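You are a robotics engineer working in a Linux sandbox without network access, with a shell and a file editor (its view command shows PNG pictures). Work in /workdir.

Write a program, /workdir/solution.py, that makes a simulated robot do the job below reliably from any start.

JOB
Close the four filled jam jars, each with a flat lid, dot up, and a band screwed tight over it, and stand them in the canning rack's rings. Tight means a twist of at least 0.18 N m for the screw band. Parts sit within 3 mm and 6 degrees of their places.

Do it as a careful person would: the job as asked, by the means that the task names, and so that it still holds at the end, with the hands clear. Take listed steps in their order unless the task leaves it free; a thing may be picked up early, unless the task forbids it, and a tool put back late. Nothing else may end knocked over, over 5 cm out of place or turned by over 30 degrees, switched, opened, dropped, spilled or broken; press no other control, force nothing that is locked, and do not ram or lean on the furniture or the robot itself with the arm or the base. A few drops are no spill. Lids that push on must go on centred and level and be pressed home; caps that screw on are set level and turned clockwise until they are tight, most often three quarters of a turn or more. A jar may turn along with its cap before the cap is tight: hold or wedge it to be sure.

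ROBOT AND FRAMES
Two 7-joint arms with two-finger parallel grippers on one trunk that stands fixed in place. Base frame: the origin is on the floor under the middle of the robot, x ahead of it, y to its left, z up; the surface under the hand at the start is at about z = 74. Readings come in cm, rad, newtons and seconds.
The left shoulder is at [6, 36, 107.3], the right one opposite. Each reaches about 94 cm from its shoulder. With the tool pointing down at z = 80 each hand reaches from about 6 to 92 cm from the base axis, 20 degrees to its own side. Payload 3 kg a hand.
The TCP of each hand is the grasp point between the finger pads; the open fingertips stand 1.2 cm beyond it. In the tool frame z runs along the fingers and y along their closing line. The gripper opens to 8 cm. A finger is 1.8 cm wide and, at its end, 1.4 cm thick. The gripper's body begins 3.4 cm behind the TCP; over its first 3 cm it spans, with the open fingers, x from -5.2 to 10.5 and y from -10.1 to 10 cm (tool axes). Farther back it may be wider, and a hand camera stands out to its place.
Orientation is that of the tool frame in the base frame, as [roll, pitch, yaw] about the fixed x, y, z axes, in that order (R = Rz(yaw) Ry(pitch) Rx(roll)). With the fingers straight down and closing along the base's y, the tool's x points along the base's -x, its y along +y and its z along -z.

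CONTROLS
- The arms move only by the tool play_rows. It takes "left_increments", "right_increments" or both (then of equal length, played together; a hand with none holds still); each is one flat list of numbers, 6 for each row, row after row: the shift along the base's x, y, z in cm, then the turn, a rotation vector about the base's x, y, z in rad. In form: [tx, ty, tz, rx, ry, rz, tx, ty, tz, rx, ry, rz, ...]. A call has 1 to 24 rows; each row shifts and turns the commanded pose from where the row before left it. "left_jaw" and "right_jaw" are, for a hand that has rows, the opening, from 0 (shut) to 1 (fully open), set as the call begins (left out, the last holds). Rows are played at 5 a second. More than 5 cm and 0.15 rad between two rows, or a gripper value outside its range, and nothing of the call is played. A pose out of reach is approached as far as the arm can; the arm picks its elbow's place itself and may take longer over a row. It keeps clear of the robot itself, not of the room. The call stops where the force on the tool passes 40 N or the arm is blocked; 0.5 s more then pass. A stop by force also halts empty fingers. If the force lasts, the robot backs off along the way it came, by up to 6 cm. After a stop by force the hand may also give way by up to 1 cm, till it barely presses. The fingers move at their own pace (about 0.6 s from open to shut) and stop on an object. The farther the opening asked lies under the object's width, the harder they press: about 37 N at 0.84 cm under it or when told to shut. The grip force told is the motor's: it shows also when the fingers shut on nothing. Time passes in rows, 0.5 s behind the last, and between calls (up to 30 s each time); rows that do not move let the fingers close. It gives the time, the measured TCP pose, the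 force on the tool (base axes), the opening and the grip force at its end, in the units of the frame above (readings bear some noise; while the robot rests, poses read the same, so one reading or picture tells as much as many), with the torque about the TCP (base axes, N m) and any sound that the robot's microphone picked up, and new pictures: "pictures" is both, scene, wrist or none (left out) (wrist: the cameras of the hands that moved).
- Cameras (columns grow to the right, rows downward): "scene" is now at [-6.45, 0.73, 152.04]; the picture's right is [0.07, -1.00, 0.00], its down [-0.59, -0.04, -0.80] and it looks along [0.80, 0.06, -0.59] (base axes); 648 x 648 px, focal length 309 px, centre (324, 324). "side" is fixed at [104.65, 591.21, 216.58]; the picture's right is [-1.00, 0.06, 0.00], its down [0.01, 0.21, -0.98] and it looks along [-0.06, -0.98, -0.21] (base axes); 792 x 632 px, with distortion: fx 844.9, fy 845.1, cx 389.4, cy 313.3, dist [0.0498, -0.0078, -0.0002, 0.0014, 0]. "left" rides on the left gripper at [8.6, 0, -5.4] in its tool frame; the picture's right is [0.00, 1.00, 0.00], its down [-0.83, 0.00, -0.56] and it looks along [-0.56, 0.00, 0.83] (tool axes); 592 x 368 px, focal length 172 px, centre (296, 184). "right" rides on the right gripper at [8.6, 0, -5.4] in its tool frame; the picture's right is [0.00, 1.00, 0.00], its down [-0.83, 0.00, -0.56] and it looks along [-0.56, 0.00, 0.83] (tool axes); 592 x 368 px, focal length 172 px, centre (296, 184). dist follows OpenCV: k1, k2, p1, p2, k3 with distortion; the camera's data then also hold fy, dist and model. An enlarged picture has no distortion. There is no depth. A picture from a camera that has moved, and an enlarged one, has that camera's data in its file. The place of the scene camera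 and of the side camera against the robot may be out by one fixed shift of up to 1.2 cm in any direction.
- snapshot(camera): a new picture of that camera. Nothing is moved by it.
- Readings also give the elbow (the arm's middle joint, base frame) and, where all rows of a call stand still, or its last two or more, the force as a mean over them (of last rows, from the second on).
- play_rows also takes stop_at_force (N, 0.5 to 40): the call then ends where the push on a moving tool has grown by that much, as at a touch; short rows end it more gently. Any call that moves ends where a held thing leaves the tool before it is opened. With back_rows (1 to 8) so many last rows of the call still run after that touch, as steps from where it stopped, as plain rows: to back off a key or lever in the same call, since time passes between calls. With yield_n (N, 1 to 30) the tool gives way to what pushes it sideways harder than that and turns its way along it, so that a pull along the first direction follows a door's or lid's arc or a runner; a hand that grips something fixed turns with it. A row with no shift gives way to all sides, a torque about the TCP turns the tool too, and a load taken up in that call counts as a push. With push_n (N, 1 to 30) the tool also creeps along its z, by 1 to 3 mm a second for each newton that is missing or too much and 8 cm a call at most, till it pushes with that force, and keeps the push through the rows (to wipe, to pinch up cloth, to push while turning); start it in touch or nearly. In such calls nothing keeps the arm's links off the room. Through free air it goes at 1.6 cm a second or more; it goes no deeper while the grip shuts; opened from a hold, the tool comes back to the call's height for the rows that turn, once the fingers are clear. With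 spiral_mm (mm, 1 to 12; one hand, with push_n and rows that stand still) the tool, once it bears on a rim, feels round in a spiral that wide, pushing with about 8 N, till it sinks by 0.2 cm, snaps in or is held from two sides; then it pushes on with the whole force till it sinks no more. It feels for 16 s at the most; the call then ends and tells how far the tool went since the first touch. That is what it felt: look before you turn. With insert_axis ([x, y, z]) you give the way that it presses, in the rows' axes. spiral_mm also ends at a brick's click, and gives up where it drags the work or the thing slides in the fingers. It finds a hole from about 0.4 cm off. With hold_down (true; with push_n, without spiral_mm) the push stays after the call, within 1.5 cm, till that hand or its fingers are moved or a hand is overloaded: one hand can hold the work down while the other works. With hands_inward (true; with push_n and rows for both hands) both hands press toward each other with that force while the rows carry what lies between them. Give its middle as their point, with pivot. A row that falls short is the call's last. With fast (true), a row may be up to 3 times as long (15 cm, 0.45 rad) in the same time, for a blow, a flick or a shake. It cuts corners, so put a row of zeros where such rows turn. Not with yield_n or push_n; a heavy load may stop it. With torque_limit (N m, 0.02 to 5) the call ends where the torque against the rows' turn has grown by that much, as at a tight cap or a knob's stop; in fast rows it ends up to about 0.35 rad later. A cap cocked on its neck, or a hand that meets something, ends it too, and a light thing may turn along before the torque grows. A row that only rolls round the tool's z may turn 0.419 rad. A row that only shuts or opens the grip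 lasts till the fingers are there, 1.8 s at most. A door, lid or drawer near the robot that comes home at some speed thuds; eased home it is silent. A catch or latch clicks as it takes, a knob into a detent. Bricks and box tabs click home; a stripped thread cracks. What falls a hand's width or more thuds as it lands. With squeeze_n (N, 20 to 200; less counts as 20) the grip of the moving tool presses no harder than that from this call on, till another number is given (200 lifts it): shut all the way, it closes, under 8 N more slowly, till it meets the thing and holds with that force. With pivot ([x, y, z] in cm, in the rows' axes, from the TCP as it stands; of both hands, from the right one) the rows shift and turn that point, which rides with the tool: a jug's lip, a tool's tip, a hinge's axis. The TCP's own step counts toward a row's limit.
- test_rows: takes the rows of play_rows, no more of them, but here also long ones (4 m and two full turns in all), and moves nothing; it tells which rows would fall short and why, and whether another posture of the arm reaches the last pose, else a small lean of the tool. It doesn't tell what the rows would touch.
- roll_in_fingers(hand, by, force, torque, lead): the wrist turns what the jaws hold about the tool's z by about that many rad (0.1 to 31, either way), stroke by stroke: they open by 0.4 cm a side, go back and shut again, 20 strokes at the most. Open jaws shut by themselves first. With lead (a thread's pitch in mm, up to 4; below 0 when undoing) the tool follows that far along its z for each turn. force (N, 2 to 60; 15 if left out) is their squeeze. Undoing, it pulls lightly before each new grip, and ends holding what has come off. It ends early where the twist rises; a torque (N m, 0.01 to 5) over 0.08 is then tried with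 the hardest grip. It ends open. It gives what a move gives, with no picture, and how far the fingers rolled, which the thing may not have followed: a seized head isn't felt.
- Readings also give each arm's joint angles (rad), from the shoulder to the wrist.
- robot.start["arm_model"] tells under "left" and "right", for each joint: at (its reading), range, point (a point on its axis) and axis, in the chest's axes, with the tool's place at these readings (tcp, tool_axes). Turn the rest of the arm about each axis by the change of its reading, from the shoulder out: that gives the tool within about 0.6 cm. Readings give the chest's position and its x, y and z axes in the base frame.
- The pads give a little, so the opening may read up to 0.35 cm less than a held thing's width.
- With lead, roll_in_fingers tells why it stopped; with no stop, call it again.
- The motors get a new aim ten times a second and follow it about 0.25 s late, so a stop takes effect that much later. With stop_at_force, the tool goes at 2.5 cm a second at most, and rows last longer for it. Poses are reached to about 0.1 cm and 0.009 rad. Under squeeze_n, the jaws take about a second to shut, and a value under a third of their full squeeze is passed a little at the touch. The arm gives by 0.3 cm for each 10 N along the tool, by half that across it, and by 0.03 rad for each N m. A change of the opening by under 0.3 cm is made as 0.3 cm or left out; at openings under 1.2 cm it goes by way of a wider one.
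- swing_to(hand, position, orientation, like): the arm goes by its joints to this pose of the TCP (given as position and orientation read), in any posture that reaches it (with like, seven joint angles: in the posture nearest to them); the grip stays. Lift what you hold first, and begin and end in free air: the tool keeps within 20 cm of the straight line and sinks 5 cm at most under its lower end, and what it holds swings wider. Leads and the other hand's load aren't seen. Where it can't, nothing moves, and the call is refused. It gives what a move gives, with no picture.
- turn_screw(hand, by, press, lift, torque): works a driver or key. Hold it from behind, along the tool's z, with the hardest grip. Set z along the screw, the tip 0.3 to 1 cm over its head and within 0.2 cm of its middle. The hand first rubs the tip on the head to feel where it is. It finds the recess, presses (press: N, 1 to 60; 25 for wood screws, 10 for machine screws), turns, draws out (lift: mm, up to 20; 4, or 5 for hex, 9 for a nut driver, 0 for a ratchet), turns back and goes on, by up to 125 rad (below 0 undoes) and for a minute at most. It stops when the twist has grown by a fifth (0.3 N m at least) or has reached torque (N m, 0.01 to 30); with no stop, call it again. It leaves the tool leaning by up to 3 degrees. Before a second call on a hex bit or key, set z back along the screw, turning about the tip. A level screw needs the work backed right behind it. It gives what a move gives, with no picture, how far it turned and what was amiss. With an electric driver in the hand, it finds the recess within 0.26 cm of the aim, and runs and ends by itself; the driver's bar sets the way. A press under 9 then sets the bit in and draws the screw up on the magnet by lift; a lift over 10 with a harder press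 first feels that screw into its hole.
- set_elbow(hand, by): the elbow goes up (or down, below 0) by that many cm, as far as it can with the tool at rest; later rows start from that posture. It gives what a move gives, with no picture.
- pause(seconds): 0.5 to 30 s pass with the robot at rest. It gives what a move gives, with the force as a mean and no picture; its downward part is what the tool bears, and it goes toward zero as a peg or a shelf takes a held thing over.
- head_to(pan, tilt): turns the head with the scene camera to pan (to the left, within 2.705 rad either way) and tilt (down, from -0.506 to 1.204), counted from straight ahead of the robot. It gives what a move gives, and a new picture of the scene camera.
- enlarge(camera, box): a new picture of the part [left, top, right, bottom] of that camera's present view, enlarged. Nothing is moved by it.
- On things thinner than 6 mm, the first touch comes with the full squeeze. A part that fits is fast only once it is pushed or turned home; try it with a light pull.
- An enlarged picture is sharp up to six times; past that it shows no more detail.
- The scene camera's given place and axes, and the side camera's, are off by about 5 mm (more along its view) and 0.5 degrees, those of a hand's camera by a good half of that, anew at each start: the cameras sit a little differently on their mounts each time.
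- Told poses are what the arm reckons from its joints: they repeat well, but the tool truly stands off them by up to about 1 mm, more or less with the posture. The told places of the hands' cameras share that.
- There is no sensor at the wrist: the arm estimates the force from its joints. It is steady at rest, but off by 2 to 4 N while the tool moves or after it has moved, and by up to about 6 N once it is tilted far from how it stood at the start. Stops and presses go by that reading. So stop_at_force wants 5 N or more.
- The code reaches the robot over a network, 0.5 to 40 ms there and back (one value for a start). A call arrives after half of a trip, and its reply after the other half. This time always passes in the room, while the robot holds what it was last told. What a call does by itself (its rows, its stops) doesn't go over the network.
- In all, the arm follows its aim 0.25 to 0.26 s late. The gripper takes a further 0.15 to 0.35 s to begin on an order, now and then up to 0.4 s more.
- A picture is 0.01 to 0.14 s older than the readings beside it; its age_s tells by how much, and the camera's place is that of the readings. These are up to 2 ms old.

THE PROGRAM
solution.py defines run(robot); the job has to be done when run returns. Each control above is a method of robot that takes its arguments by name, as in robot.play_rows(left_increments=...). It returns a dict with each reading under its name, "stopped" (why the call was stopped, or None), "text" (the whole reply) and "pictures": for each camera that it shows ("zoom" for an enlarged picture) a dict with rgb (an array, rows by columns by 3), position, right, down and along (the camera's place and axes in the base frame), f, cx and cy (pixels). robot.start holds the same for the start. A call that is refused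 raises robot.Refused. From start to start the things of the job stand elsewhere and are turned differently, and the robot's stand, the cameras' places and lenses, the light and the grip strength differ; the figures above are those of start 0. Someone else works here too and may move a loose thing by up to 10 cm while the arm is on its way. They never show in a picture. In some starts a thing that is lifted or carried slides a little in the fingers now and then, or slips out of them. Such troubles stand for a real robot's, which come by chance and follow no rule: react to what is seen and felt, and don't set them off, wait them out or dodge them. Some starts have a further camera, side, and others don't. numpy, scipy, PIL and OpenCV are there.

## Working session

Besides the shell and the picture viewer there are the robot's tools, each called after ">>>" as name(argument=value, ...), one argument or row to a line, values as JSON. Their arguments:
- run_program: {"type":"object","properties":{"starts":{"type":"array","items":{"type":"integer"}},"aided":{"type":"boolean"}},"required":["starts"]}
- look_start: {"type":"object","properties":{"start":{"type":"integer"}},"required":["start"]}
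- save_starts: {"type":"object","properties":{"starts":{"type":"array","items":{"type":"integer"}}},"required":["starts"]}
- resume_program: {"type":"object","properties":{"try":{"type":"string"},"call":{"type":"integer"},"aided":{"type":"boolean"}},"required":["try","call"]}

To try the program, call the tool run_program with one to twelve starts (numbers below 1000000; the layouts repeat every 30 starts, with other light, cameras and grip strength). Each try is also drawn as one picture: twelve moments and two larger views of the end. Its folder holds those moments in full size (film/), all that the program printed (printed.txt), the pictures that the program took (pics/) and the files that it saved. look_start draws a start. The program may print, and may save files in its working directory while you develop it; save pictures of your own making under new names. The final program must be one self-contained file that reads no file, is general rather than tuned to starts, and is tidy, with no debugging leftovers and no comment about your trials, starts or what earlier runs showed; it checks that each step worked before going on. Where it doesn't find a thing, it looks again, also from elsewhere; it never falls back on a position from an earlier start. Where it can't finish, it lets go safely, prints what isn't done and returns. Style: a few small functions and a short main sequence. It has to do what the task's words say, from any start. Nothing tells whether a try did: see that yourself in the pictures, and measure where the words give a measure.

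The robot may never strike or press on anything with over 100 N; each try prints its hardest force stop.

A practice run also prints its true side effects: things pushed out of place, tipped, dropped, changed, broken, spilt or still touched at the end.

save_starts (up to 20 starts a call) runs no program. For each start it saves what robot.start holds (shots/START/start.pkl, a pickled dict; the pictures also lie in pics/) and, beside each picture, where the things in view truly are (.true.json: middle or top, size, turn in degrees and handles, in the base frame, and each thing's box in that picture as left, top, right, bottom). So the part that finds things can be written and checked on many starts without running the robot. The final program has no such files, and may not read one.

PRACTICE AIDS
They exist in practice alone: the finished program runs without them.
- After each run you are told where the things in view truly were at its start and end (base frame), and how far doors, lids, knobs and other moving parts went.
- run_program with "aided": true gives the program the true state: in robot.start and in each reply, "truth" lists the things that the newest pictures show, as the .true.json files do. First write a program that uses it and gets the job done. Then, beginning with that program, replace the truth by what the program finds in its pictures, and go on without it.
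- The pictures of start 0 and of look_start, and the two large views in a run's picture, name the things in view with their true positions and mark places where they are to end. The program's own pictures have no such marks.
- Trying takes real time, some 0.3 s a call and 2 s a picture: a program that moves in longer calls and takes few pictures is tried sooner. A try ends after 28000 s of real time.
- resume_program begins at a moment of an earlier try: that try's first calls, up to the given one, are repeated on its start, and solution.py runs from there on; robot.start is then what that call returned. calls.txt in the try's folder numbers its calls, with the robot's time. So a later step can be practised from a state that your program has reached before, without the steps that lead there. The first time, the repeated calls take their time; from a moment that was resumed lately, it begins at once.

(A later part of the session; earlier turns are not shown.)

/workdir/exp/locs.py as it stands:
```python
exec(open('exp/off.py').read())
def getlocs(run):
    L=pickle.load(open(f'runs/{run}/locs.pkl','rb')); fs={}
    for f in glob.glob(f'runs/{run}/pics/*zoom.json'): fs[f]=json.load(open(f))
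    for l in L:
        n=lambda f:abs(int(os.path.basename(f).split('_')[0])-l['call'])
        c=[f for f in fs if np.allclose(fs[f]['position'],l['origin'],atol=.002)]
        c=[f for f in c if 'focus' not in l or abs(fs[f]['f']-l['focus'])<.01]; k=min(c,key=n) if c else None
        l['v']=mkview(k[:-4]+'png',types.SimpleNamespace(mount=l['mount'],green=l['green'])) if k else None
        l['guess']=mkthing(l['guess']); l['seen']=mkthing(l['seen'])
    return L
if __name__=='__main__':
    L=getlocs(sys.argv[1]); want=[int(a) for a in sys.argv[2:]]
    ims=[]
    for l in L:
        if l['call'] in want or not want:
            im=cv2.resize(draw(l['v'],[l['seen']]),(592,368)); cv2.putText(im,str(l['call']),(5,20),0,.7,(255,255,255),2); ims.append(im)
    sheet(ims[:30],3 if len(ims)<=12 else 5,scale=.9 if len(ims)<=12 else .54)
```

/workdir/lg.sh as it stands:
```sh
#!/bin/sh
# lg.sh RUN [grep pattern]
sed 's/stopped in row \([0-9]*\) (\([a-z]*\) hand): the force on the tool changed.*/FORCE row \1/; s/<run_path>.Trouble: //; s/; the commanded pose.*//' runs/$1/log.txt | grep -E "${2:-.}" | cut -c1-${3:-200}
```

>>> run_program(
  starts=[10,19,27,28,6,16,17,18,20,25,3,5],
  aided=true,
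)

```text
start 10: the program ran to its end; ended at 2096 s after 1043 calls; force stops 0; side effects: none; picture: runs/018_start10/film.png
truly, at the start (base frame, cm): canning rack middle [71.5, -4.5, 77.2], turned -6.0 degrees; filled jam jar middle [82.9, 15.6, 78.2], turned -1.0 degrees; flat jar lid middle [82.0, -19.5, 76.7], turned -90.0 degrees; filled jam jar middle [91.5, 26.5, 76.7], turned 98.0 degrees; flat jar lid middle [82.0, -27.5, 76.7], turned -90.0 degrees; filled jam jar middle [58.0, 16.4, 77.8], turned -151.0 degrees; flat jar lid middle [74.0, -19.5, 76.7], turned -90.0 degrees; filled jam jar middle [69.6, 22.0, 78.2], turned -143.0 degrees; flat jar lid middle [74.0, -27.5, 76.7], turned -90.0 degrees; screw band middle [86.1, -34.2, 75.5], turned -11.0 degrees; screw band middle [60.7, -38.5, 75.3], turned 162.0 degrees; screw band middle [60.3, -29.7, 75.5], turned 101.0 degrees; screw band middle [74.1, -39.5, 75.4], turned -82.0 degrees; canning board middle [73.0, -3.0, 74.4], turned -90.0 degrees; lid stand middle [78.0, -23.5, 75.6], turned -90.0 degrees; canning leaflet middle [100.9, -3.9, 87.3], turned -92.0 degrees
truly, at the end (base frame, cm): canning rack middle [71.7, -4.6, 77.2], turned -6.0 degrees; filled jam jar middle [75.5, -9.4, 78.9], turned 5.0 degrees; flat jar lid middle [76.6, -0.8, 82.3], turned 112.0 degrees; filled jam jar middle [67.0, -8.5, 78.9], turned -78.0 degrees; flat jar lid middle [68.0, 0.4, 82.3], turned -1.0 degrees; filled jam jar middle [67.9, 0.3, 78.9], turned -166.0 degrees; flat jar lid middle [75.6, -9.5, 82.3], turned -134.0 degrees; filled jam jar middle [76.7, -0.8, 78.9], turned 26.0 degrees; flat jar lid middle [67.0, -8.5, 82.3], turned 112.0 degrees; screw band middle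 [76.7, -0.8, 82.0], turned 47.0 degrees; screw band middle [67.0, -8.5, 82.0], turned -81.0 degrees; screw band middle [75.5, -9.4, 82.0], turned -24.0 degrees; screw band middle [67.9, 0.3, 82.0], turned -82.0 degrees
Looking again: the left arm was stopped: stopped in row 1 (left hand): the force on the tool ch
Looking again: the left arm fell short
Looking again: the left arm fell short
Looking again: the left arm fell short
Looking again: a jar did not come to rest at its height
Looking again: the left arm fell short
All four jars are closed and stand in the rack.

start 19: the program ran to its end; ended at 1745 s after 828 calls; force stops 0; side effects: none; picture: runs/018_start19/film.png
truly, at the start (base frame, cm): canning rack middle [72.0, 11.5, 77.2], turned 1.0 degrees; filled jam jar middle [80.5, 31.0, 78.2], turned -85.0 degrees; flat jar lid middle [81.8, -4.4, 76.7], turned -90.0 degrees; filled jam jar middle [77.6, 39.1, 78.2], turned -94.0 degrees; flat jar lid middle [81.8, -12.4, 76.7], turned -90.0 degrees; filled jam jar middle [91.0, 42.6, 76.6], turned 85.0 degrees; flat jar lid middle [73.8, -4.4, 76.7], turned -90.0 degrees; filled jam jar middle [69.8, 43.9, 78.2], turned -157.0 degrees; flat jar lid middle [73.8, -12.4, 76.7], turned -90.0 degrees; screw band middle [76.9, -23.8, 75.5], turned -65.0 degrees; screw band middle [64.3, -3.0, 75.5], turned -90.0 degrees; screw band middle [59.1, -10.7, 75.4], turned -2.0 degrees; screw band middle [63.8, -18.5, 75.5], turned -177.0 degrees; canning board middle [72.7, 12.1, 74.4], turned -90.0 degrees; lid stand middle [77.8, -8.4, 75.6], turned -90.0 degrees
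truly, at the end (base frame, cm): canning rack middle [72.2, 11.5, 77.2], turned 1.0 degrees; filled jam jar middle [61.6, -13.4, 77.4], turned 106.0 degrees; flat jar lid middle [58.4, -14.3, 77.5], turned 106.0 degrees; filled jam jar middle [76.6, 16.1, 78.9], turned -96.0 degrees; flat jar lid middle [76.7, 7.2, 82.3], turned 31.0 degrees; filled jam jar middle [91.0, 42.6, 76.6], turned 85.0 degrees; flat jar lid middle [76.6, 16.1, 82.3], turned 56.0 degrees; filled jam jar middle [76.7, 7.2, 78.9], turned -16.0 degrees; flat jar lid middle [74.0, -12.4, 76.7], turned -90.0 degrees; screw band middle [76.7, 7.2, 82.0], turned 34.0 degrees; screw band middle [58.7, -14.3, 77.4], turned 106.0 degrees; screw band middle [76.6, 16.1, 82.0], turned -141.0 degrees; screw band middle [64.1, -18.7, 75.5], turned -174.0 degrees; desk fan vanes middle [25.6, -79.4, 79.7], turned to 0.0 degrees (shut 0.0, open 180.0)
truly, parts that move: desk fan vanes turns from 0 (shut) to 180 (open) degrees: 0 at the start, 0 to 0 on the way, 0 at the end
Looking again: a band is not where it was
Looking again: a jar is not where it was
Looking again: a jar is not where it was
Looking again: the fingers missed a jar
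Looking again: a jar is not where it was
Looking again: a jar is not where it was
Looking again: a jar is not where it was
Looking again: a jar is not where it was
Looking again: a jar is not where it was
Looking again: a jar is not where it was
Looking again: a jar is not where it was
Not done: 2 of the four jars are not closed or not in the rack.

start 27: the program ran to its end; ended at 2251 s after 1087 calls; force stops 0; side effects: none; picture: runs/018_start27/film.png
truly, at the start (base frame, cm): canning rack middle [75.2, -3.0, 77.2], turned -90.0 degrees; filled jam jar middle [85.7, 18.4, 78.2], turned -3.0 degrees; flat jar lid middle [82.0, -19.5, 76.7], turned -90.0 degrees; filled jam jar middle [91.6, 26.8, 76.6], turned 88.0 degrees; flat jar lid middle [82.0, -27.5, 76.7], turned -90.0 degrees; filled jam jar middle [54.2, 11.7, 76.7], turned 94.0 degrees; flat jar lid middle [74.0, -19.5, 76.7], turned -90.0 degrees; filled jam jar middle [74.1, 25.6, 78.2], turned 45.0 degrees; flat jar lid middle [74.0, -27.5, 76.7], turned -90.0 degrees; screw band middle [84.6, -38.9, 75.3], turned -120.0 degrees; screw band middle [59.9, -16.5, 75.5], turned -143.0 degrees; screw band middle [62.3, -30.1, 75.5], turned 158.0 degrees; screw band middle [65.1, -39.7, 75.4], turned -125.0 degrees; canning board middle [73.0, -3.0, 74.4], turned -90.0 degrees; lid stand middle [78.0, -23.5, 75.6], turned -90.0 degrees
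truly, at the end (base frame, cm): canning rack middle [75.3, -3.1, 77.2], turned -90.0 degrees; filled jam jar middle [79.8, 1.5, 78.9], turned 106.0 degrees; flat jar lid middle [79.7, 1.5, 82.3], turned -41.0 degrees; filled jam jar middle [91.6, 26.8, 76.6], turned 88.0 degrees; flat jar lid middle [66.2, 9.6, 81.6], turned -63.0 degrees; filled jam jar middle [66.3, 9.6, 78.2], turned -9.0 degrees; flat jar lid middle [79.6, -7.5, 82.3], turned 66.0 degrees; filled jam jar middle [79.7, -7.5, 78.9], turned 167.0 degrees; flat jar lid middle [74.1, -27.5, 76.7], turned -90.0 degrees; screw band middle [90.7, -41.1, 74.7], turned -106.0 degrees; screw band middle [66.2, 10.2, 82.5], turned 103.0 degrees; screw band middle [79.8, 1.5, 82.0], turned 120.0 degrees; screw band middle [79.7, -7.5, 82.0], turned -79.0 degrees
Looking again: a band is not where it was
Looking again: a band did not come to rest at its height
Looking again: a band did not come to rest at its height
Looking again: a band did not come to rest at its height
Looking again: there is no room to grip a band
Looking again: a jar did not come to rest at its height
Looking again: a band did not come to rest at its height
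Looking again: a band did not come to rest at its height
Looking again: a band is not where it was
Looking again: a band is not where it was
Looking again: a band is not where it was
Looking again: there is no room to grip a band
Looking again: a band does not sit right
Not done: 2 of the four jars are not closed or not in the rack.

start 28: the program ran to its end; ended at 1451 s after 765 calls; force stops 0; side effects: none; picture: runs/018_start28/film.png
truly, at the start (base frame, cm): canning rack middle [75.2, 2.0, 77.2], turned -90.0 degrees; filled jam jar middle [91.3, 28.2, 76.6], turned -95.0 degrees; flat jar lid middle [82.0, -14.5, 76.7], turned -90.0 degrees; filled jam jar middle [78.1, 27.5, 78.2], turned 162.0 degrees; flat jar lid middle [82.0, -22.5, 76.7], turned -90.0 degrees; filled jam jar middle [54.9, 24.5, 76.6], turned 87.0 degrees; flat jar lid middle [74.0, -14.5, 76.7], turned -90.0 degrees; filled jam jar middle [69.0, 29.5, 78.2], turned -45.0 degrees; flat jar lid middle [74.0, -22.5, 76.7], turned -90.0 degrees; screw band middle [67.7, -33.7, 75.5], turned 40.0 degrees; screw band middle [60.5, -1.9, 75.5], turned 8.0 degrees; screw band middle [64.5, -21.8, 75.5], turned -90.0 degrees; screw band middle [58.7, -32.5, 75.2], turned 104.0 degrees; canning board middle [73.0, 2.0, 74.4], turned -90.0 degrees; lid stand middle [78.0, -18.5, 75.6], turned -90.0 degrees
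truly, at the end (base frame, cm): canning rack middle [75.4, 2.0, 77.2], turned -90.0 degrees; filled jam jar middle [71.1, -2.7, 78.9], turned -89.0 degrees; flat jar lid middle [79.9, 6.3, 82.3], turned -69.0 degrees; filled jam jar middle [79.9, 6.3, 78.9], turned -129.0 degrees; flat jar lid middle [71.0, 6.4, 82.3], turned -72.0 degrees; filled jam jar middle [71.1, 6.4, 78.9], turned -39.0 degrees; flat jar lid middle [79.8, -2.4, 82.3], turned -163.0 degrees; filled jam jar middle [79.8, -2.4, 78.9], turned 100.0 degrees; flat jar lid middle [71.1, -2.6, 82.3], turned -40.0 degrees; screw band middle [71.1, 6.4, 82.0], turned -36.0 degrees; screw band middle [79.9, 6.3, 82.0], turned -29.0 degrees; screw band middle [79.8, -2.4, 82.0], turned 4.0 degrees; screw band middle [71.1, -2.7, 82.0], turned 99.0 degrees
All four jars are closed and stand in the rack.

start 6: the program ran to its end; ended at 1448 s after 734 calls; force stops 0; side effects: none; picture: runs/018_start6/film.png
truly, at the start (base frame, cm): canning rack middle [80.2, 12.0, 77.2], turned -90.0 degrees; filled jam jar middle [75.4, 34.9, 78.2], turned -175.0 degrees; flat jar lid middle [87.0, -4.5, 76.7], turned -90.0 degrees; filled jam jar middle [59.0, 21.7, 76.6], turned -96.0 degrees; flat jar lid middle [87.0, -12.5, 76.7], turned -90.0 degrees; filled jam jar middle [66.7, 30.8, 78.2], turned 169.0 degrees; flat jar lid middle [79.0, -4.5, 76.7], turned -90.0 degrees; filled jam jar middle [74.3, 45.6, 78.2], turned 90.0 degrees; flat jar lid middle [79.0, -12.5, 76.7], turned -90.0 degrees; screw band middle [86.0, -24.3, 75.5], turned 122.0 degrees; screw band middle [65.7, 2.3, 75.5], turned -79.0 degrees; screw band middle [69.5, -11.8, 75.5], turned -90.0 degrees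; screw band middle [67.0, -21.4, 75.5], turned -41.0 degrees; canning board middle [78.0, 12.0, 74.4], turned -90.0 degrees; lid stand middle [83.0, -8.5, 75.6], turned -90.0 degrees
truly, at the end (base frame, cm): canning rack middle [79.9, 11.5, 77.2], turned -92.0 degrees; filled jam jar middle [84.2, 15.6, 78.9], turned 144.0 degrees; flat jar lid middle [84.2, 15.6, 82.3], turned -171.0 degrees; filled jam jar middle [75.7, 16.1, 78.9], turned 168.0 degrees; flat jar lid middle [75.7, 16.1, 82.3], turned -68.0 degrees; filled jam jar middle [84.1, 6.9, 78.9], turned 161.0 degrees; flat jar lid middle [84.1, 6.9, 82.3], turned 110.0 degrees; filled jam jar middle [75.3, 7.1, 78.9], turned 135.0 degrees; flat jar lid middle [75.3, 7.1, 82.3], turned -35.0 degrees; screw band middle [75.7, 16.1, 82.0], turned 69.0 degrees; screw band middle [84.2, 15.6, 82.0], turned 155.0 degrees; screw band middle [84.1, 6.9, 82.0], turned -172.0 degrees; screw band middle [75.3, 7.1, 82.0], turned -41.0 degrees; desk fan vanes middle [30.6, -79.4, 79.7], turned to 0.0 degrees (shut 0.0, open 180.0)
truly, parts that move: desk fan vanes turns from 0 (shut) to 180 (open) degrees: 0 at the start, 0 to 0 on the way, 0 at the end
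Looking again: a jar does not sit right
Looking again: a lid does not sit right
All four jars are closed and stand in the rack.

start 16: the program ran to its end; ended at 1942 s after 861 calls; force stops 0; side effects: none; picture: runs/018_start16/film.png
truly, at the start (base frame, cm): canning rack middle [80.2, 7.0, 77.2], turned -90.0 degrees; filled jam jar middle [85.0, 24.0, 78.2], turned -120.0 degrees; flat jar lid middle [87.0, -9.5, 76.7], turned -90.0 degrees; filled jam jar middle [73.4, 34.4, 78.2], turned -151.0 degrees; flat jar lid middle [87.0, -17.5, 76.7], turned -90.0 degrees; filled jam jar middle [59.4, 14.9, 76.6], turned -86.0 degrees; flat jar lid middle [79.0, -9.5, 76.7], turned -90.0 degrees; filled jam jar middle [81.9, 42.3, 78.2], turned 9.0 degrees; flat jar lid middle [79.0, -17.5, 76.7], turned -90.0 degrees; screw band middle [63.7, -26.5, 75.3], turned 121.0 degrees; screw band middle [84.8, -29.5, 75.4], turned -102.0 degrees; screw band middle [64.1, -4.6, 75.4], turned -99.0 degrees; screw band middle [72.1, -15.9, 75.5], turned 77.0 degrees; lid stand middle [83.0, -13.5, 75.6], turned -90.0 degrees
truly, at the end (base frame, cm): canning rack middle [80.3, 7.0, 77.2], turned -90.0 degrees; filled jam jar middle [84.7, 11.4, 78.9], turned -112.0 degrees; flat jar lid middle [84.7, 11.5, 82.3], turned 176.0 degrees; filled jam jar middle [84.7, 2.6, 78.9], turned -38.0 degrees; flat jar lid middle [76.0, 2.6, 82.3], turned -167.0 degrees; filled jam jar middle [70.8, -6.1, 78.2], turned 164.0 degrees; flat jar lid middle [84.7, 2.6, 82.3], turned 12.0 degrees; filled jam jar middle [75.9, 2.6, 78.9], turned 21.0 degrees; flat jar lid middle [73.4, -16.0, 75.1], turned -108.0 degrees; screw band middle [63.9,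 -26.4, 75.3], turned 118.0 degrees; screw band middle [75.9, 2.6, 82.0], turned 151.0 degrees; screw band middle [84.7, 11.4, 82.0], turned 117.0 degrees; screw band middle [84.7, 2.6, 82.0], turned -136.0 degrees
Looking again: a jar does not sit right
Looking again: a band did not come to rest at its height
Looking again: a band did not come to rest at its height
Looking again: the right arm was stopped: stopped in row 4 (right hand): the held thing left th
Looking again: there is no lid to be had
Looking again: there is no lid to be had
Looking again: there is no lid to be had
Looking again: there is no lid to be had
Looking again: there is no lid to be had
Looking again: there is no lid to be had
Not done: 1 of the four jars are not closed or not in the rack.

start 17: the program ran to its end; ended at 1325 s after 702 calls; force stops 0; side effects: none; picture: runs/018_start17/film.png
truly, at the start (base frame, cm): canning rack middle [80.2, 7.0, 77.2], turned -90.0 degrees; filled jam jar middle [59.3, 24.7, 76.7], turned -90.0 degrees; flat jar lid middle [87.0, -9.5, 76.7], turned -90.0 degrees; filled jam jar middle [82.7, 34.4, 78.2], turned 16.0 degrees; flat jar lid middle [87.0, -17.5, 76.7], turned -90.0 degrees; filled jam jar middle [81.4, 24.0, 78.2], turned 93.0 degrees; flat jar lid middle [79.0, -9.5, 76.7], turned -90.0 degrees; filled jam jar middle [74.0, 34.5, 78.2], turned -45.0 degrees; flat jar lid middle [79.0, -17.5, 76.7], turned -90.0 degrees; screw band middle [64.4, -27.9, 75.2], turned -73.0 degrees; screw band middle [69.5, -8.0, 75.5], turned -90.0 degrees; screw band middle [67.3, -15.8, 75.5], turned 72.0 degrees; screw band middle [73.5, -27.8, 75.5], turned 165.0 degrees; canning board middle [78.0, 7.0, 74.4],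 turned -90.0 degrees; lid stand middle [83.0, -13.5, 75.6], turned -90.0 degrees
truly, at the end (base frame, cm): canning rack middle [80.8, 7.3, 77.2], turned -89.0 degrees; filled jam jar middle [76.5, 2.8, 78.9], turned 121.0 degrees; flat jar lid middle [85.1, 11.8, 82.3], turned 146.0 degrees; filled jam jar middle [85.3, 2.9, 78.9], turned 160.0 degrees; flat jar lid middle [76.4, 11.6, 82.3], turned -12.0 degrees; filled jam jar middle [85.1, 11.9, 78.9], turned 10.0 degrees; flat jar lid middle [85.3, 2.9, 82.3], turned -137.0 degrees; filled jam jar middle [76.3, 11.6, 78.9], turned 123.0 degrees; flat jar lid middle [76.5, 2.8, 82.3], turned -11.0 degrees; screw band middle [76.5, 2.8, 82.0], turned -59.0 degrees; screw band middle [85.1, 11.9, 82.0], turned -78.0 degrees; screw band middle [85.3, 2.9, 82.0], turned 161.0 degrees; screw band middle [76.3, 11.6, 82.0], turned -73.0 degrees
All four jars are closed and stand in the rack.

start 18: the program ran to its end; ended at 1337 s after 707 calls; force stops 0; side effects: none; picture: runs/018_start18/film.png
truly, at the start (base frame, cm): canning rack middle [79.2, 8.3, 77.2], turned -86.0 degrees; filled jam jar middle [68.5, 24.7, 78.2], turned 142.0 degrees; flat jar lid middle [87.2, -7.6, 76.7], turned -86.0 degrees; filled jam jar middle [84.4, 25.7, 78.2], turned -89.0 degrees; flat jar lid middle [87.8, -15.6, 76.7], turned -86.0 degrees; filled jam jar middle [64.5, 14.3, 78.2], turned -173.0 degrees; flat jar lid middle [79.2, -8.2, 76.7], turned -86.0 degrees; filled jam jar middle [78.4, 36.4, 78.2], turned 41.0 degrees; flat jar lid middle [79.8, -16.2, 76.7], turned -86.0 degrees; screw band middle [85.7, -25.9, 75.5], turned 53.0 degrees; screw band middle [63.6, 2.5,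 75.4], turned 178.0 degrees; screw band middle [67.7, -15.3, 75.5], turned 100.0 degrees; screw band middle [64.2, -8.4, 75.3], turned 97.0 degrees; lid stand middle [83.5, -11.9, 75.6], turned -86.0 degrees; canning board middle [77.0, 8.2, 74.4], turned -86.0 degrees
truly, at the end (base frame, cm): canning rack middle [79.3, 8.4, 77.2], turned -86.0 degrees; filled jam jar middle [74.7, 12.5, 78.9], turned -113.0 degrees; flat jar lid middle [83.4, 13.0, 82.3], turned -170.0 degrees; filled jam jar middle [83.4, 13.1, 78.9], turned -83.0 degrees; flat jar lid middle [74.7, 12.5, 82.3], turned -48.0 degrees; filled jam jar middle [84.0, 4.3, 78.9], turned 165.0 degrees; flat jar lid middle [84.0, 4.3, 82.3], turned 51.0 degrees; filled jam jar middle [75.4, 3.7, 78.9], turned 68.0 degrees; flat jar lid middle [75.3, 3.7, 82.3], turned -19.0 degrees; screw band middle [75.4, 3.7, 82.0], turned -82.0 degrees; screw band middle [83.4, 13.1, 82.0], turned 57.0 degrees; screw band middle [74.7, 12.5, 82.0], turned 141.0 degrees; screw band middle [84.0, 4.3, 82.0], turned -66.0 degrees
All four jars are closed and stand in the rack.

start 20: the program ran to its end; ended at 1518 s after 787 calls; force stops 0; side effects: jam band0 on the floor; jam lid1 on the floor; jam jar3 broken; spilled 79 ml or g; something was spilt; picture: runs/018_start20/film.png
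truly, at the start (base frame, cm): canning rack middle [75.2, 12.0, 77.2], turned -90.0 degrees; filled jam jar middle [83.0, 35.9, 78.2], turned 133.0 degrees; flat jar lid middle [82.0, -4.5, 76.7], turned -90.0 degrees; filled jam jar middle [54.0, 42.9, 76.7], turned -80.0 degrees; flat jar lid middle [82.0, -12.5, 76.7], turned -90.0 degrees; filled jam jar middle [64.0, 29.4, 78.2], turned -70.0 degrees; flat jar lid middle [74.0, -4.5, 76.7], turned -90.0 degrees; filled jam jar middle [69.2, 46.7, 78.2], turned 41.0 degrees; flat jar lid middle [74.0, -12.5, 76.7], turned -90.0 degrees; screw band middle [82.3, -21.3, 75.5], turned -178.0 degrees; screw band middle [60.9, 10.8, 75.5], turned -76.0 degrees; screw band middle [64.4, -8.7, 75.5], turned -164.0 degrees; screw band middle [61.9, -22.6, 75.5], turned -84.0 degrees; lid stand middle [78.0, -8.5, 75.6], turned -90.0 degrees; canning board middle [73.0, 12.0, 74.4], turned -90.0 degrees
truly, at the end (base frame, cm): canning rack middle [75.3, 12.1, 77.2], turned -90.0 degrees; filled jam jar middle [79.8, 16.4, 78.9], turned 95.0 degrees; flat jar lid middle [79.8, 16.4, 82.3], turned 128.0 degrees; filled jam jar middle [54.0, 42.9, 76.7], turned -80.0 degrees; flat jar lid middle [17.4, -56.5, 0.3], turned 79.0 degrees; filled jam jar middle [79.8, 7.6, 78.9], turned -120.0 degrees; flat jar lid middle [79.8, 7.6, 82.3], turned -141.0 degrees; filled jam jar middle [565.1, 375.9, -5996.7], turned 163.0 degrees; flat jar lid middle [74.1, -12.4, 76.7], turned -90.0 degrees; screw band middle [16.7, -58.3, 1.1], turned -27.0 degrees; screw band middle [79.8, 16.4, 82.0], turned 126.0 degrees; screw band middle [79.8, 7.6, 82.0], turned 85.0 degrees; screw band middle [62.0, -22.5, 75.5], turned -84.0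 degrees; desk fan vanes middle [25.6, -79.4, 79.7], turned to 0.0 degrees (shut 0.0, open 180.0)
truly, parts that move: desk fan vanes turns from 0 (shut) to 180 (open) degrees: 0 at the start, 0 to 0 on the way, 0 at the end
Looking again: the fingers missed a jar
Looking again: a band is not where it was
Looking again: there is no room to grip a jar
Looking again: a jar is not where it was
Looking again: a jar is not where it was
Looking again: there is no room to grip a jar
Looking again: a jar is not where it was
Looking again: a jar is not where it was
Not done: 2 of the four jars are not closed or not in the rack.

start 25: the program ran to its end; ended at 1578 s after 770 calls; force stops 0; side effects: none; picture: runs/018_start25/film.png
truly, at the start (base frame, cm): canning rack middle [75.5, 3.9, 77.2], turned -88.0 degrees; filled jam jar middle [54.1, 2.0, 76.6], turned -81.0 degrees; flat jar lid middle [82.9, -12.3, 76.7], turned -88.0 degrees; filled jam jar middle [81.4, 29.6, 78.2], turned 118.0 degrees; flat jar lid middle [83.2, -20.3, 76.7], turned -88.0 degrees; filled jam jar middle [67.7, 19.4, 78.2], turned -20.0 degrees; flat jar lid middle [74.9, -12.6, 76.7], turned -88.0 degrees; filled jam jar middle [70.1, 28.4, 78.2], turned -142.0 degrees; flat jar lid middle [75.2, -20.6, 76.7], turned -88.0 degrees; screw band middle [81.8, -29.3, 75.5], turned -34.0 degrees; screw band middle [80.3, 19.7, 75.5], turned 20.0 degrees; screw band middle [60.1, -19.4, 75.3], turned -49.0 degrees; screw band middle [60.8, -30.9, 75.3], turned -81.0 degrees; canning board middle [73.3, 3.8, 74.4], turned -88.0 degrees; lid stand middle [79.0, -16.5, 75.6], turned -88.0 degrees; canning leaflet middle [99.8, 3.0, 87.3], turned -88.0 degrees
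truly, at the end (base frame, cm): canning rack middle [75.6, 4.0, 77.2], turned -88.0 degrees; filled jam jar middle [54.1, 2.0, 76.6], turned -81.0 degrees; flat jar lid middle [80.0, 8.4, 82.3], turned -145.0 degrees; filled jam jar middle [80.2, -0.3, 78.9], turned 127.0 degrees; flat jar lid middle [59.9, -18.5, 77.5], turned -55.0 degrees; filled jam jar middle [80.0, 8.4, 78.9], turned -35.0 degrees; flat jar lid middle [80.3, -0.3, 82.3], turned -99.0 degrees; filled jam jar middle [62.7, -16.6, 77.4], turned -55.0 degrees; flat jar lid middle [75.3, -20.6, 76.7], turned -88.0 degrees; screw band middle [60.1, -18.3, 77.4], turned -55.0 degrees; screw band middle [80.0, 8.4, 82.0], turned 117.0 degrees; screw band middle [80.2, -0.3, 82.0], turned -39.0 degrees; screw band middle [60.9, -30.9, 75.3], turned -81.0 degrees
Looking again: a band is not where it was
Looking again: a jar is not where it was
Looking again: a band is not where it was
Looking again: a jar is not where it was
Looking again: a jar is not where it was
Looking again: a jar did not come to rest at its height
Looking again: a jar is not where it was
Not done: 2 of the four jars are not closed or not in the rack.

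start 3: the program ran to its end; ended at 1903 s after 944 calls; force stops 1, the hardest at 40 N; side effects: none; picture: runs/018_start3/film.png
truly, at the start (base frame, cm): canning rack middle [75.2, 2.0, 77.2], turned -90.0 degrees; filled jam jar middle [58.0, 25.5, 77.8], turned 102.0 degrees; flat jar lid middle [82.0, -14.5, 76.7], turned -90.0 degrees; filled jam jar middle [86.2, 28.9, 78.2], turned -81.0 degrees; flat jar lid middle [82.0, -22.5, 76.7], turned -90.0 degrees; filled jam jar middle [79.1, 19.0, 78.2], turned 27.0 degrees; flat jar lid middle [74.0, -14.5, 76.7], turned -90.0 degrees; filled jam jar middle [70.7, 34.0, 78.2], turned -100.0 degrees; flat jar lid middle [74.0, -22.5, 76.7], turned -90.0 degrees; screw band middle [84.5, -32.8, 75.4], turned -159.0 degrees; screw band middle [60.5, -8.7, 75.5], turned -23.0 degrees; screw band middle [64.5, -21.8, 75.5], turned -90.0 degrees; screw band middle [65.1, -30.0, 75.5], turned 94.0 degrees; canning board middle [73.0, 2.0, 74.4], turned -90.0 degrees; lid stand middle [78.0, -18.5, 75.6], turned -90.0 degrees
truly, at the end (base frame, cm): canning rack middle [75.6, 2.0, 77.2], turned -88.0 degrees; filled jam jar middle [64.7, -7.0, 77.5], turned 36.0 degrees; flat jar lid middle [79.8, 6.6, 82.3], turned -179.0 degrees; filled jam jar middle [80.1, -2.2, 78.9], turned 169.0 degrees; flat jar lid middle [71.1, 6.5, 82.3], turned -99.0 degrees; filled jam jar middle [79.8, 6.6, 78.9], turned -59.0 degrees; flat jar lid middle [80.1, -2.1, 82.3], turned -160.0 degrees; filled jam jar middle [71.1, 6.4, 78.9], turned -144.0 degrees; flat jar lid middle [62.7, -4.3, 77.5], turned -143.0 degrees; screw band middle [71.1, 6.4, 82.0], turned 34.0 degrees; screw band middle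 [79.8, 6.6, 82.0], turned -174.0 degrees; screw band middle [80.1, -2.2, 82.0], turned 10.0 degrees; screw band middle [62.9, -4.6, 77.5], turned -142.0 degrees
Looking again: a band did not come to rest at its height
Looking again: a band did not come to rest at its height
Looking again: the right arm was stopped: stopped in row 3 (right hand): the held thing left th
Looking again: the right arm was stopped: stopped in row 2 (right hand): the force on the tool 
Looking again: a band is not where it was
Looking again: no jar can be stood on a free spot
Looking again: there is no lid to be had
Not done: 1 of the four jars are not closed or not in the rack.

start 5: the program ran to its end; ended at 1265 s after 689 calls; force stops 0; side effects: none; picture: runs/018_start5/film.png
truly, at the start (base frame, cm): canning rack middle [75.3, -7.3, 77.2], turned -89.0 degrees; filled jam jar middle [79.4, 16.3, 78.2], turned 7.0 degrees; flat jar lid middle [82.3, -23.7, 76.7], turned -89.0 degrees; filled jam jar middle [60.2, 2.9, 78.2], turned 72.0 degrees; flat jar lid middle [82.5, -31.7, 76.7], turned -89.0 degrees; filled jam jar middle [62.8, 18.1, 78.2], turned 9.0 degrees; flat jar lid middle [74.3, -23.8, 76.7], turned -89.0 degrees; filled jam jar middle [71.0, 25.6, 78.2], turned 38.0 degrees; flat jar lid middle [74.5, -31.8, 76.7], turned -89.0 degrees; screw band middle [83.8, -40.4, 75.5], turned 34.0 degrees; screw band middle [59.3, -21.3, 75.3], turned -148.0 degrees; screw band middle [59.8, -30.6, 75.4], turned 163.0 degrees; screw band middle [61.5, -43.9, 75.2], turned -55.0 degrees; canning board middle [73.1, -7.3, 74.4], turned -89.0 degrees
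truly, at the end (base frame, cm): canning rack middle [75.5, -7.4, 77.2], turned -89.0 degrees; filled jam jar middle [79.7, -2.9, 78.9], turned 59.0 degrees; flat jar lid middle [79.7, -2.9, 82.3], turned 3.0 degrees; filled jam jar middle [79.9, -11.9, 78.9], turned 85.0 degrees; flat jar lid middle [71.3, -2.9, 82.3], turned -26.0 degrees; filled jam jar middle [71.2, -2.9, 78.9], turned 33.0 degrees; flat jar lid middle [79.9, -11.9, 82.3], turned -56.0 degrees; filled jam jar middle [71.1, -11.9, 78.9], turned 31.0 degrees; flat jar lid middle [71.2, -11.9, 82.3], turned -48.0 degrees; screw band middle [71.2, -2.9, 82.0], turned 11.0 degrees; screw band middle [79.7, -2.9, 82.0], turned 110.0 degrees; screw band middle [79.9, -11.9, 82.0], turned 163.0 degrees; screw band middle [71.1, -11.9, 82.0], turned -116.0 degrees
All four jars are closed and stand in the rack.
```

```bash
cd /workdir; for r in 19 20 25 3; do echo == $r; ./lg.sh 018_start$r 'screw|seen band\[[0-9., -]*, 8[012]\.|TROUBLE' 150 | grep -B9 -m1 -A1 'TROUBLE a band is not'; done
```

```text
== 19
[130 t229]    seen band[66.99, -11.28, 82.36] t1.4 m0.78 d [ 0.09  0.01 -0.14]  | err [-0.13, 0.02, -0.14] t0
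[136 t242]    seen band[67.11, -11.37, 82.28] t0.8 m0.73 d [ 0.21 -0.09 -0.22]  | err [-0.0, -0.07, -0.22] t0
[141 t254]   screw False turned 4.4 [ 67.24 -11.31  81.57] w 5.29 F [-5.7, -1.5, 28.8] Tz 0.13
[147 t267]    seen band[67.33, -11.3, 82.03] t1.5 m0.75 d [ 0.09  0.01 -0.11]  | err [0.02, -0.01, -0.17] t0
[151 t277]   screw False turned 0.4 [ 67.64 -11.21  81.59] w 5.32 F [-11.4, -3.5, 30.1] Tz 0.14
[152 t283]   screw False turned 4.38 [ 67.68 -11.58  81.36] w 5.32 F [-7.0, -7.6, 31.8] Tz 0.33
[158 t296] TROUBLE a band is not where it was
[260 t465]    seen band[65.62, -5.94, 82.35] t1.8 m0.86 d [-0.01 -0.06 -0.15]  | err [0.1, 0.07, -0.15] t0
== 20
[541 t1001]    seen band[65.92, -1.52, 82.15] t1.3 m0.92 d [-0.11 -0.07 -0.08]  | err [-0.09, -0.11, -0.05] t0
[545 t1011]   screw False turned 0.4 [66.03 -1.33 81.63] w 5.36 F [-7.8, -4.3, 26.6] Tz 0.08
[546 t1018]   screw False turned 4.39 [66.33 -1.25 81.31] w 5.36 F [-0.4, -1.0, 25.2] Tz 0.31
[552 t1031]    seen band[66.19, -1.32, 81.93] t0.7 m0.91 d [-0.14 -0.07 -0.07]  | err [-0.12, -0.12, -0.07] t0
[557 t1041]   screw False turned 0.39 [66.53 -0.75 81.47] w 5.28 F [-2.7, 3.4, 27.5] Tz 0.21
[558 t1047]   screw False turned 4.39 [66.5  -1.39 81.45] w 5.27 F [-3.5, -6.4, 29.4] Tz 0.46
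[564 t1060]    seen band[66.39, -1.46, 81.91] t0.8 m0.91 d [-0.11 -0.07  0.13]  | err [-0.12, -0.06, -0.09] t0
[568 t1069]   screw True turned 0.22 [66.62 -1.11 81.38] w 5.28 F [-1.9, -3.5, 1.7] Tz 0.2
[569 t1076]   screw False turned 4.39 [67.12 -1.25 81.3 ] w 5.26 F [-2.8, -8.8, 29.0] Tz 0.37
[575 t1088] TROUBLE a band is not where it was
[605 t1154] TROUBLE there is no room to grip a jar
== 25
[454 t831]    seen band[66.59, -9.22, 82.53] t0.6 m0.83 d [-0.15 -0.09  0.03]  | err [-0.01, -0.03, 0.03] t0
[458 t843]   screw False turned 4.39 [66.76 -9.08 81.7 ] w 5.22 F [-6.0, 0.9, 27.1] Tz 0.08
[464 t855]    seen band[66.79, -9.22, 82.16] t1.1 m0.92 d [ 0.03 -0.14 -0.22]  | err [-0.02, -0.11, -0.04] t0
[469 t866]   screw False turned 0.4 [67.   -9.05 81.48] w 5.28 F [-8.4, -2.0, 28.9] Tz -0.01
[470 t872]   screw False turned 4.38 [67.22 -9.26 81.15] w 5.25 F [-1.0, -4.1, 27.7] Tz 0.44
[477 t886]    seen band[67.25, -9.44, 81.97] t1.2 m0.93 d [ 0.03 -0.18 -0.04]  | err [-0.06, -0.03, -0.03] t0
[481 t894]   screw True turned 0.06 [67.47 -9.27 81.29] w 5.25 F [-0.6, -0.4, 5.1] Tz 0.15
[482 t900]   screw False turned 4.39 [68.07 -9.28 81.26] w 5.22 F [3.3, -0.4, 25.1] Tz 0.29
[489 t913]    seen band[68.5, -7.64, 81.89] t4.9 m0.10 d [0.43 1.64 0.08]  | err [-3.43, -2.69, 0.39] t48
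[489 t913] TROUBLE a band is not where it was
[520 t991] TROUBLE a jar is not where it was
== 3
[845 t1649]   screw True turned 0.19 [ 68.45 -10.32  81.43] w 5.28 F [-3.3, 1.4, 2.8] Tz 0.01
[846 t1655]   screw False turned 4.39 [68.98 -9.86 81.35] w 5.24 F [0.5, 8.2, 26.4] Tz 0.13
[852 t1668]    seen band[69.01, -9.98, 81.93] t0.3 m0.92 d [ 0.03 -0.12  0.17]  | err [0.01, 0.02, -0.07] t0
[857 t1677]   screw True turned 0.01 [69.3  -9.96 81.33] w 5.28 F [-1.8, -0.4, 2.1] Tz 0.13
[858 t1682]   screw False turned 4.39 [ 69.74 -10.2   81.32] w 5.28 F [-2.7, -7.4, 28.7] Tz 0.24
[864 t1695]    seen band[69.9, -10.24, 81.93] t0.2 m0.92 d [ 0.16 -0.04  0.15]  | err [-0.0, 0.06, -0.07] t0
[868 t1703]   screw True turned -0.01 [ 70.14 -10.23  81.3 ] w 5.23 F [-1.4, -1.9, -1.1] Tz 0.07
[869 t1710]   screw False turned 4.38 [ 70.72 -10.95  81.26] w 5.23 F [0.4, -13.8, 30.0] Tz 0.18
[876 t1724]    seen band[70.1, -11.36, 81.65] t1.4 m0.02 d [-0.62 -0.41 -0.12]  | err [4.39, -5.46, 0.65] t57
[876 t1724] TROUBLE a band is not where it was
[904 t1769] TROUBLE no jar can be stood on a free spot
```

```bash
cd /workdir && sed -n 478,492p runs/018_start25/calls.txt | cut -c1-260; ls runs/018_start25/film; python3 exp/locs.py 018_start25 464 477 489
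```

```text
478 888.9 s play_rows
479 890.6 s play_rows
480 892.5 s play_rows
481 894.2 s play_rows
482 899.6 s play_rows
483 902.4 s play_rows
484 903.6 s play_rows
485 904.5 s play_rows
486 905.4 s play_rows
487 910.8 s play_rows
488 913.1 s play_rows
489 913.2 s enlarge
490 914.3 s play_rows
491 919.6 s play_rows
492 920.8 s play_rows
00_0s.png
01_50s.png
02_114s.png
03_183s.png
04_259s.png
05_360s.png
06_528s.png
07_731s.png
08_951s.png
09_1177s.png
10_1386s.png
11_1578s.png
```

View /workdir/v/a.png

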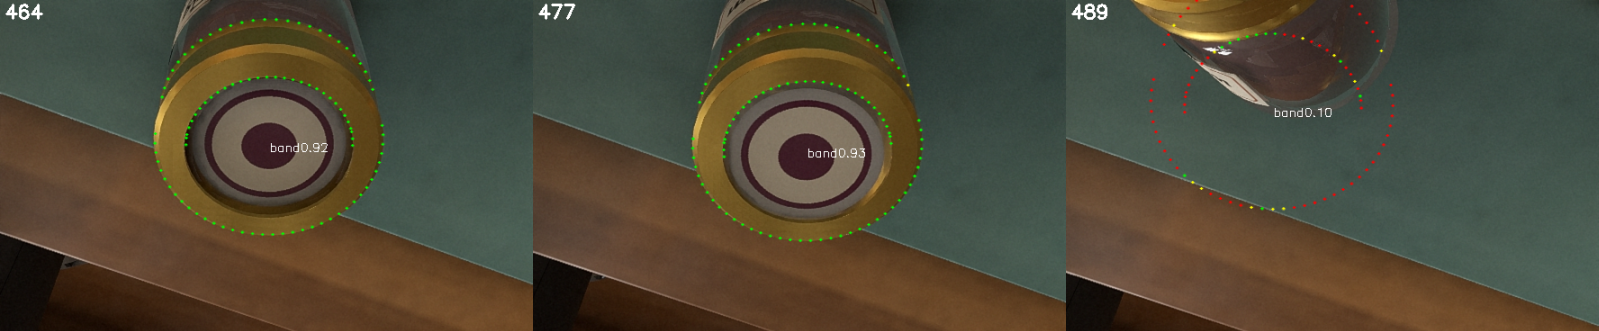

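```bash
cd /workdir && cp solution.py exp/sol_018.py && cat > solution.py <<'E'
import numpy as np
def show(tag,r):
    t=[x for x in r.get('truth',[]) if np.linalg.norm(np.array(x['centre'][:2])-[67,-10])<9 and 'rack' not in x['name'] and 'board' not in x['name']]
    print(tag,round(r['time'],1),r['right_position'],r['right_orientation'],r['right_width'],r['right_contact_force'],[(x['name'][-3:],x['centre'],x['tilt'],round(x['yaw'])) for x in t],r.get('stopped'))
def run(robot):
    show('s',robot.start)
    show('a',robot.snapshot(camera='right'))
    r=robot.play_rows(right_increments=[0]*6,right_jaw=(5.22+1.4)/8,pictures='wrist'); show('o',r)
    for i in range(4):
        r=robot.play_rows(right_increments=[0]*6,pictures='wrist'); show('o',r)
    r=robot.play_rows(right_increments=[0,0,3.75,0,0,0]*2+[0]*6,pictures='wrist'); show('u',r)
    for i in range(6):
        r=robot.play_rows(right_increments=[0]*6*5,pictures='wrist'); show('w',r)
E
```

```text
(no output)
```

>>> resume_program(
  try="018_start25",
  call=482,
  aided=true,
)

```text
start 25: the program crashed; ended at 900 s after 1 calls; force stops 0; side effects: jam band0 is still touched; picture: runs/019_start25/film.png
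truly, at the start (base frame, cm): canning rack middle [75.5, 3.9, 77.2], turned -88.0 degrees; filled jam jar middle [54.1, 2.0, 76.6], turned -81.0 degrees; flat jar lid middle [82.9, -12.3, 76.7], turned -88.0 degrees; filled jam jar middle [81.4, 29.6, 78.2], turned 118.0 degrees; flat jar lid middle [83.2, -20.3, 76.7], turned -88.0 degrees; filled jam jar middle [67.7, 19.4, 78.2], turned -20.0 degrees; flat jar lid middle [74.9, -12.6, 76.7], turned -88.0 degrees; filled jam jar middle [70.1, 28.4, 78.2], turned -142.0 degrees; flat jar lid middle [75.2, -20.6, 76.7], turned -88.0 degrees; screw band middle [81.8, -29.3, 75.5], turned -34.0 degrees; screw band middle [80.3, 19.7, 75.5], turned 20.0 degrees; screw band middle [60.1, -19.4, 75.3], turned -49.0 degrees; screw band middle [60.8, -30.9, 75.3], turned -81.0 degrees; canning board middle [73.3, 3.8, 74.4], turned -88.0 degrees; lid stand middle [79.0, -16.5, 75.6], turned -88.0 degrees; canning leaflet middle [99.8, 3.0, 87.3], turned -88.0 degrees
truly, at the end (base frame, cm): canning rack middle [75.6, 3.9, 77.2], turned -88.0 degrees; filled jam jar middle [54.1, 2.0, 76.6], turned -81.0 degrees; flat jar lid middle [80.0, 8.4, 82.3], turned -145.0 degrees; filled jam jar middle [80.2, -0.3, 78.9], turned 127.0 degrees; flat jar lid middle [68.1, -9.4, 81.6], turned -102.0 degrees; filled jam jar middle [80.0, 8.4, 78.9], turned -35.0 degrees; flat jar lid middle [80.3, -0.3, 82.3], turned -99.0 degrees; filled jam jar middle [68.1, -9.3, 78.2], turned -125.0 degrees; flat jar lid middle [75.3, -20.6, 76.7], turned -88.0 degrees; screw band middle [68.1, -9.3, 81.3], turned -60.0 degrees; screw band middle [80.0, 8.4, 82.0], turned 117.0 degrees; screw band middle [80.2, -0.3, 82.0], turned -39.0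 degrees; screw band middle [60.9, -30.9, 75.3], turned -81.0 degrees; lid stand middle [79.1, -16.4, 75.6], turned -88.0 degrees; canning board middle [73.4, 3.9, 74.4], turned -88.0 degrees; canning leaflet middle [99.8, 3.0, 87.3], turned -88.0 degrees
s 899.6 [68.06, -9.28, 81.25] [3.121, -0.004, 2.297] 5.22 [3.3, -0.4, 25.1] [('lid', [68.1, -9.4, 81.6], 0, -102), ('jar', [68.1, -9.4, 78.2], 0, -125), ('and', [68.1, -9.3, 81.3], 0, -60)] None
Traceback (most recent call last):
  File "solution.py", line 7, in run
    show('a',robot.snapshot(camera='right'))
    ~~~~^^^^^^^^^^^^^^^^^^^^^^^^^^^^^^^^^^^^
  File "solution.py", line 4, in show
    print(tag,round(r['time'],1),r['right_position'],r['right_orientation'],r['right_width'],r['right_contact_force'],[(x['name'][-3:],x['centre'],x['tilt'],round(x['yaw'])) for x in t],r.get('stopped'))
                    ~^^^^^^^^
KeyError: 'time'
```

```bash
cd /workdir && sed -i "/show('a'/d" solution.py && cat solution.py && ls runs | tail -3
```

```text
import numpy as np
def show(tag,r):
    t=[x for x in r.get('truth',[]) if np.linalg.norm(np.array(x['centre'][:2])-[67,-10])<9 and 'rack' not in x['name'] and 'board' not in x['name']]
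    print(tag,round(r['time'],1),r['right_position'],r['right_orientation'],r['right_width'],r['right_contact_force'],[(x['name'][-3:],x['centre'],x['tilt'],round(x['yaw'])) for x in t],r.get('stopped'))
def run(robot):
    show('s',robot.start)
    r=robot.play_rows(right_increments=[0]*6,right_jaw=(5.22+1.4)/8,pictures='wrist'); show('o',r)
    for i in range(4):
        r=robot.play_rows(right_increments=[0]*6,pictures='wrist'); show('o',r)
    r=robot.play_rows(right_increments=[0,0,3.75,0,0,0]*2+[0]*6,pictures='wrist'); show('u',r)
    for i in range(6):
        r=robot.play_rows(right_increments=[0]*6*5,pictures='wrist'); show('w',r)
018_start5
018_start6
019_start25
```

>>> resume_program(
  try="018_start25",
  call=482,
  aided=true,
)

```text
start 25: the program ran to its end; ended at 915 s after 12 calls; force stops 0; side effects: none; picture: runs/020_start25/film.png
truly, at the start (base frame, cm): canning rack middle [75.5, 3.9, 77.2], turned -88.0 degrees; filled jam jar middle [54.1, 2.0, 76.6], turned -81.0 degrees; flat jar lid middle [82.9, -12.3, 76.7], turned -88.0 degrees; filled jam jar middle [81.4, 29.6, 78.2], turned 118.0 degrees; flat jar lid middle [83.2, -20.3, 76.7], turned -88.0 degrees; filled jam jar middle [67.7, 19.4, 78.2], turned -20.0 degrees; flat jar lid middle [74.9, -12.6, 76.7], turned -88.0 degrees; filled jam jar middle [70.1, 28.4, 78.2], turned -142.0 degrees; flat jar lid middle [75.2, -20.6, 76.7], turned -88.0 degrees; screw band middle [81.8, -29.3, 75.5], turned -34.0 degrees; screw band middle [80.3, 19.7, 75.5], turned 20.0 degrees; screw band middle [60.1, -19.4, 75.3], turned -49.0 degrees; screw band middle [60.8, -30.9, 75.3], turned -81.0 degrees; canning board middle [73.3, 3.8, 74.4], turned -88.0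 degrees; lid stand middle [79.0, -16.5, 75.6], turned -88.0 degrees; canning leaflet middle [99.8, 3.0, 87.3], turned -88.0 degrees
truly, at the end (base frame, cm): canning rack middle [75.6, 3.9, 77.2], turned -88.0 degrees; filled jam jar middle [54.1, 2.0, 76.6], turned -81.0 degrees; flat jar lid middle [80.0, 8.4, 82.3], turned -145.0 degrees; filled jam jar middle [80.2, -0.3, 78.9], turned 127.0 degrees; flat jar lid middle [72.2, -4.8, 81.0], turned -92.0 degrees; filled jam jar middle [80.0, 8.4, 78.9], turned -35.0 degrees; flat jar lid middle [80.3, -0.3, 82.3], turned -99.0 degrees; filled jam jar middle [70.3, -6.4, 78.7], turned -120.0 degrees; flat jar lid middle [75.3, -20.6, 76.7], turned -88.0 degrees; screw band middle [72.0, -4.9, 80.8], turned -56.0 degrees; screw band middle [80.0, 8.4, 82.0], turned 117.0 degrees; screw band middle [80.2, -0.3, 82.0], turned -39.0 degrees; screw band middle [60.9, -30.9, 75.3], turned -81.0 degrees; lid stand middle [79.1, -16.4, 75.6], turned -88.0 degrees; canning board middle [73.4, 3.9, 74.4], turned -88.0 degrees; canning leaflet middle [99.8, 3.0, 87.3], turned -88.0 degrees
4, 2.297] 5.22 [3.3, -0.4, 25.1] [('lid', [68.1, -9.4, 81.6], 0, -102), ('jar', [68.1, -9.4, 78.2], 0, -125), ('and', [68.1, -9.3, 81.3], 0, -60)] None
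o 901.6 [68.07, -9.35, 81.23] [3.122, -0.003, 2.295] 6.63 [-1.6, 0.1, -1.6] [('lid', [68.7, -9.0, 81.6], 2, -102), ('jar', [68.6, -9.0, 78.3], 2, -125), ('and', [68.6, -9.0, 81.3], 2, -60)] None
o 902.4 [68.07, -9.35, 81.23] [3.122, -0.003, 2.295] 6.63 [-1.7, 0.1, -1.5] [('lid', [68.7, -9.0, 81.6], 2, -102), ('jar', [68.6, -9.0, 78.3], 2, -125), ('and', [68.6, -9.0, 81.3], 2, -60)] None
o 903.1 [68.07, -9.34, 81.24] [3.122, -0.003, 2.295] 6.63 [-1.7, 0.1, -1.6] [('lid', [68.7, -9.0, 81.6], 2, -102), ('jar', [68.6, -9.0, 78.3], 2, -125), ('and', [68.6, -9.0, 81.3], 2, -60)] None
o 903.9 [68.07, -9.34, 81.24] [3.122, -0.003, 2.295] 6.63 [-1.8, 0.1, -1.6] [('lid', [68.7, -9.0, 81.6], 2, -102), ('jar', [68.6, -9.0, 78.3], 2, -125), ('and', [68.6, -9.0, 81.3], 2, -60)] None
o 904.6 [68.07, -9.34, 81.24] [3.122, -0.003, 2.295] 6.63 [-1.7, 0.2, -1.6] [('lid', [68.7, -9.0, 81.6], 2, -102), ('jar', [68.6, -9.0, 78.3], 2, -125), ('and', [68.6, -9.0, 81.3], 2, -60)] None
u 905.8 [67.54, -9.29, 87.23] [3.135, -0.016, 2.286] 6.63 [-1.4, 1.1, -0.3] [('lid', [72.3, -4.8, 81.0], 48, -90), ('jar', [70.4, -6.5, 78.7], 48, -119), ('and', [72.1, -4.9, 80.8], 48, -56)] None
w 907.3 [67.51, -9.37, 87.21] [3.135, -0.016, 2.286] 6.63 [-1.7, 0.9, 0.4] [('lid', [72.2, -4.8, 81.0], 47, -92), ('jar', [70.3, -6.4, 78.7], 47, -120), ('and', [72.0, -4.9, 80.8], 47, -56)] None
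w 908.9 [67.51, -9.37, 87.21] [3.135, -0.016, 2.286] 6.63 [-1.7, 0.8, 0.3] [('lid', [72.2, -4.8, 81.0], 47, -92), ('jar', [70.3, -6.4, 78.7], 47, -120), ('and', [72.0, -4.9, 80.8], 47, -56)] None
w 910.4 [67.51, -9.37, 87.22] [3.135, -0.016, 2.286] 6.63 [-1.8, 0.8, 0.3] [('lid', [72.2, -4.8, 81.0], 47, -92), ('jar', [70.3, -6.4, 78.7], 47, -120), ('and', [72.0, -4.9, 80.8], 47, -56)] None
w 912.0 [67.51, -9.37, 87.21] [3.135, -0.016, 2.286] 6.63 [-1.7, 0.8, 0.4] [('lid', [72.2, -4.8, 81.0], 47, -92), ('jar', [70.3, -6.4, 78.7], 47, -120), ('and', [72.0, -4.9, 80.8], 47, -56)] None
w 913.5 [67.51, -9.37, 87.21] [3.135, -0.016, 2.286] 6.63 [-1.7, 0.8, 0.3] [('lid', [72.2, -4.8, 81.0], 47, -92), ('jar', [70.3, -6.4, 78.7], 47, -120), ('and', [72.0, -4.9, 80.8], 47, -56)] None
w 915.0 [67.51, -9.37, 87.21] [3.135, -0.016, 2.286] 6.63 [-1.7, 0.7, 0.3] [('lid', [72.2, -4.8, 81.0], 47, -92), ('jar', [70.3, -6.4, 78.7], 47, -120), ('and', [72.0, -4.9, 80.8], 47, -56)] None
```

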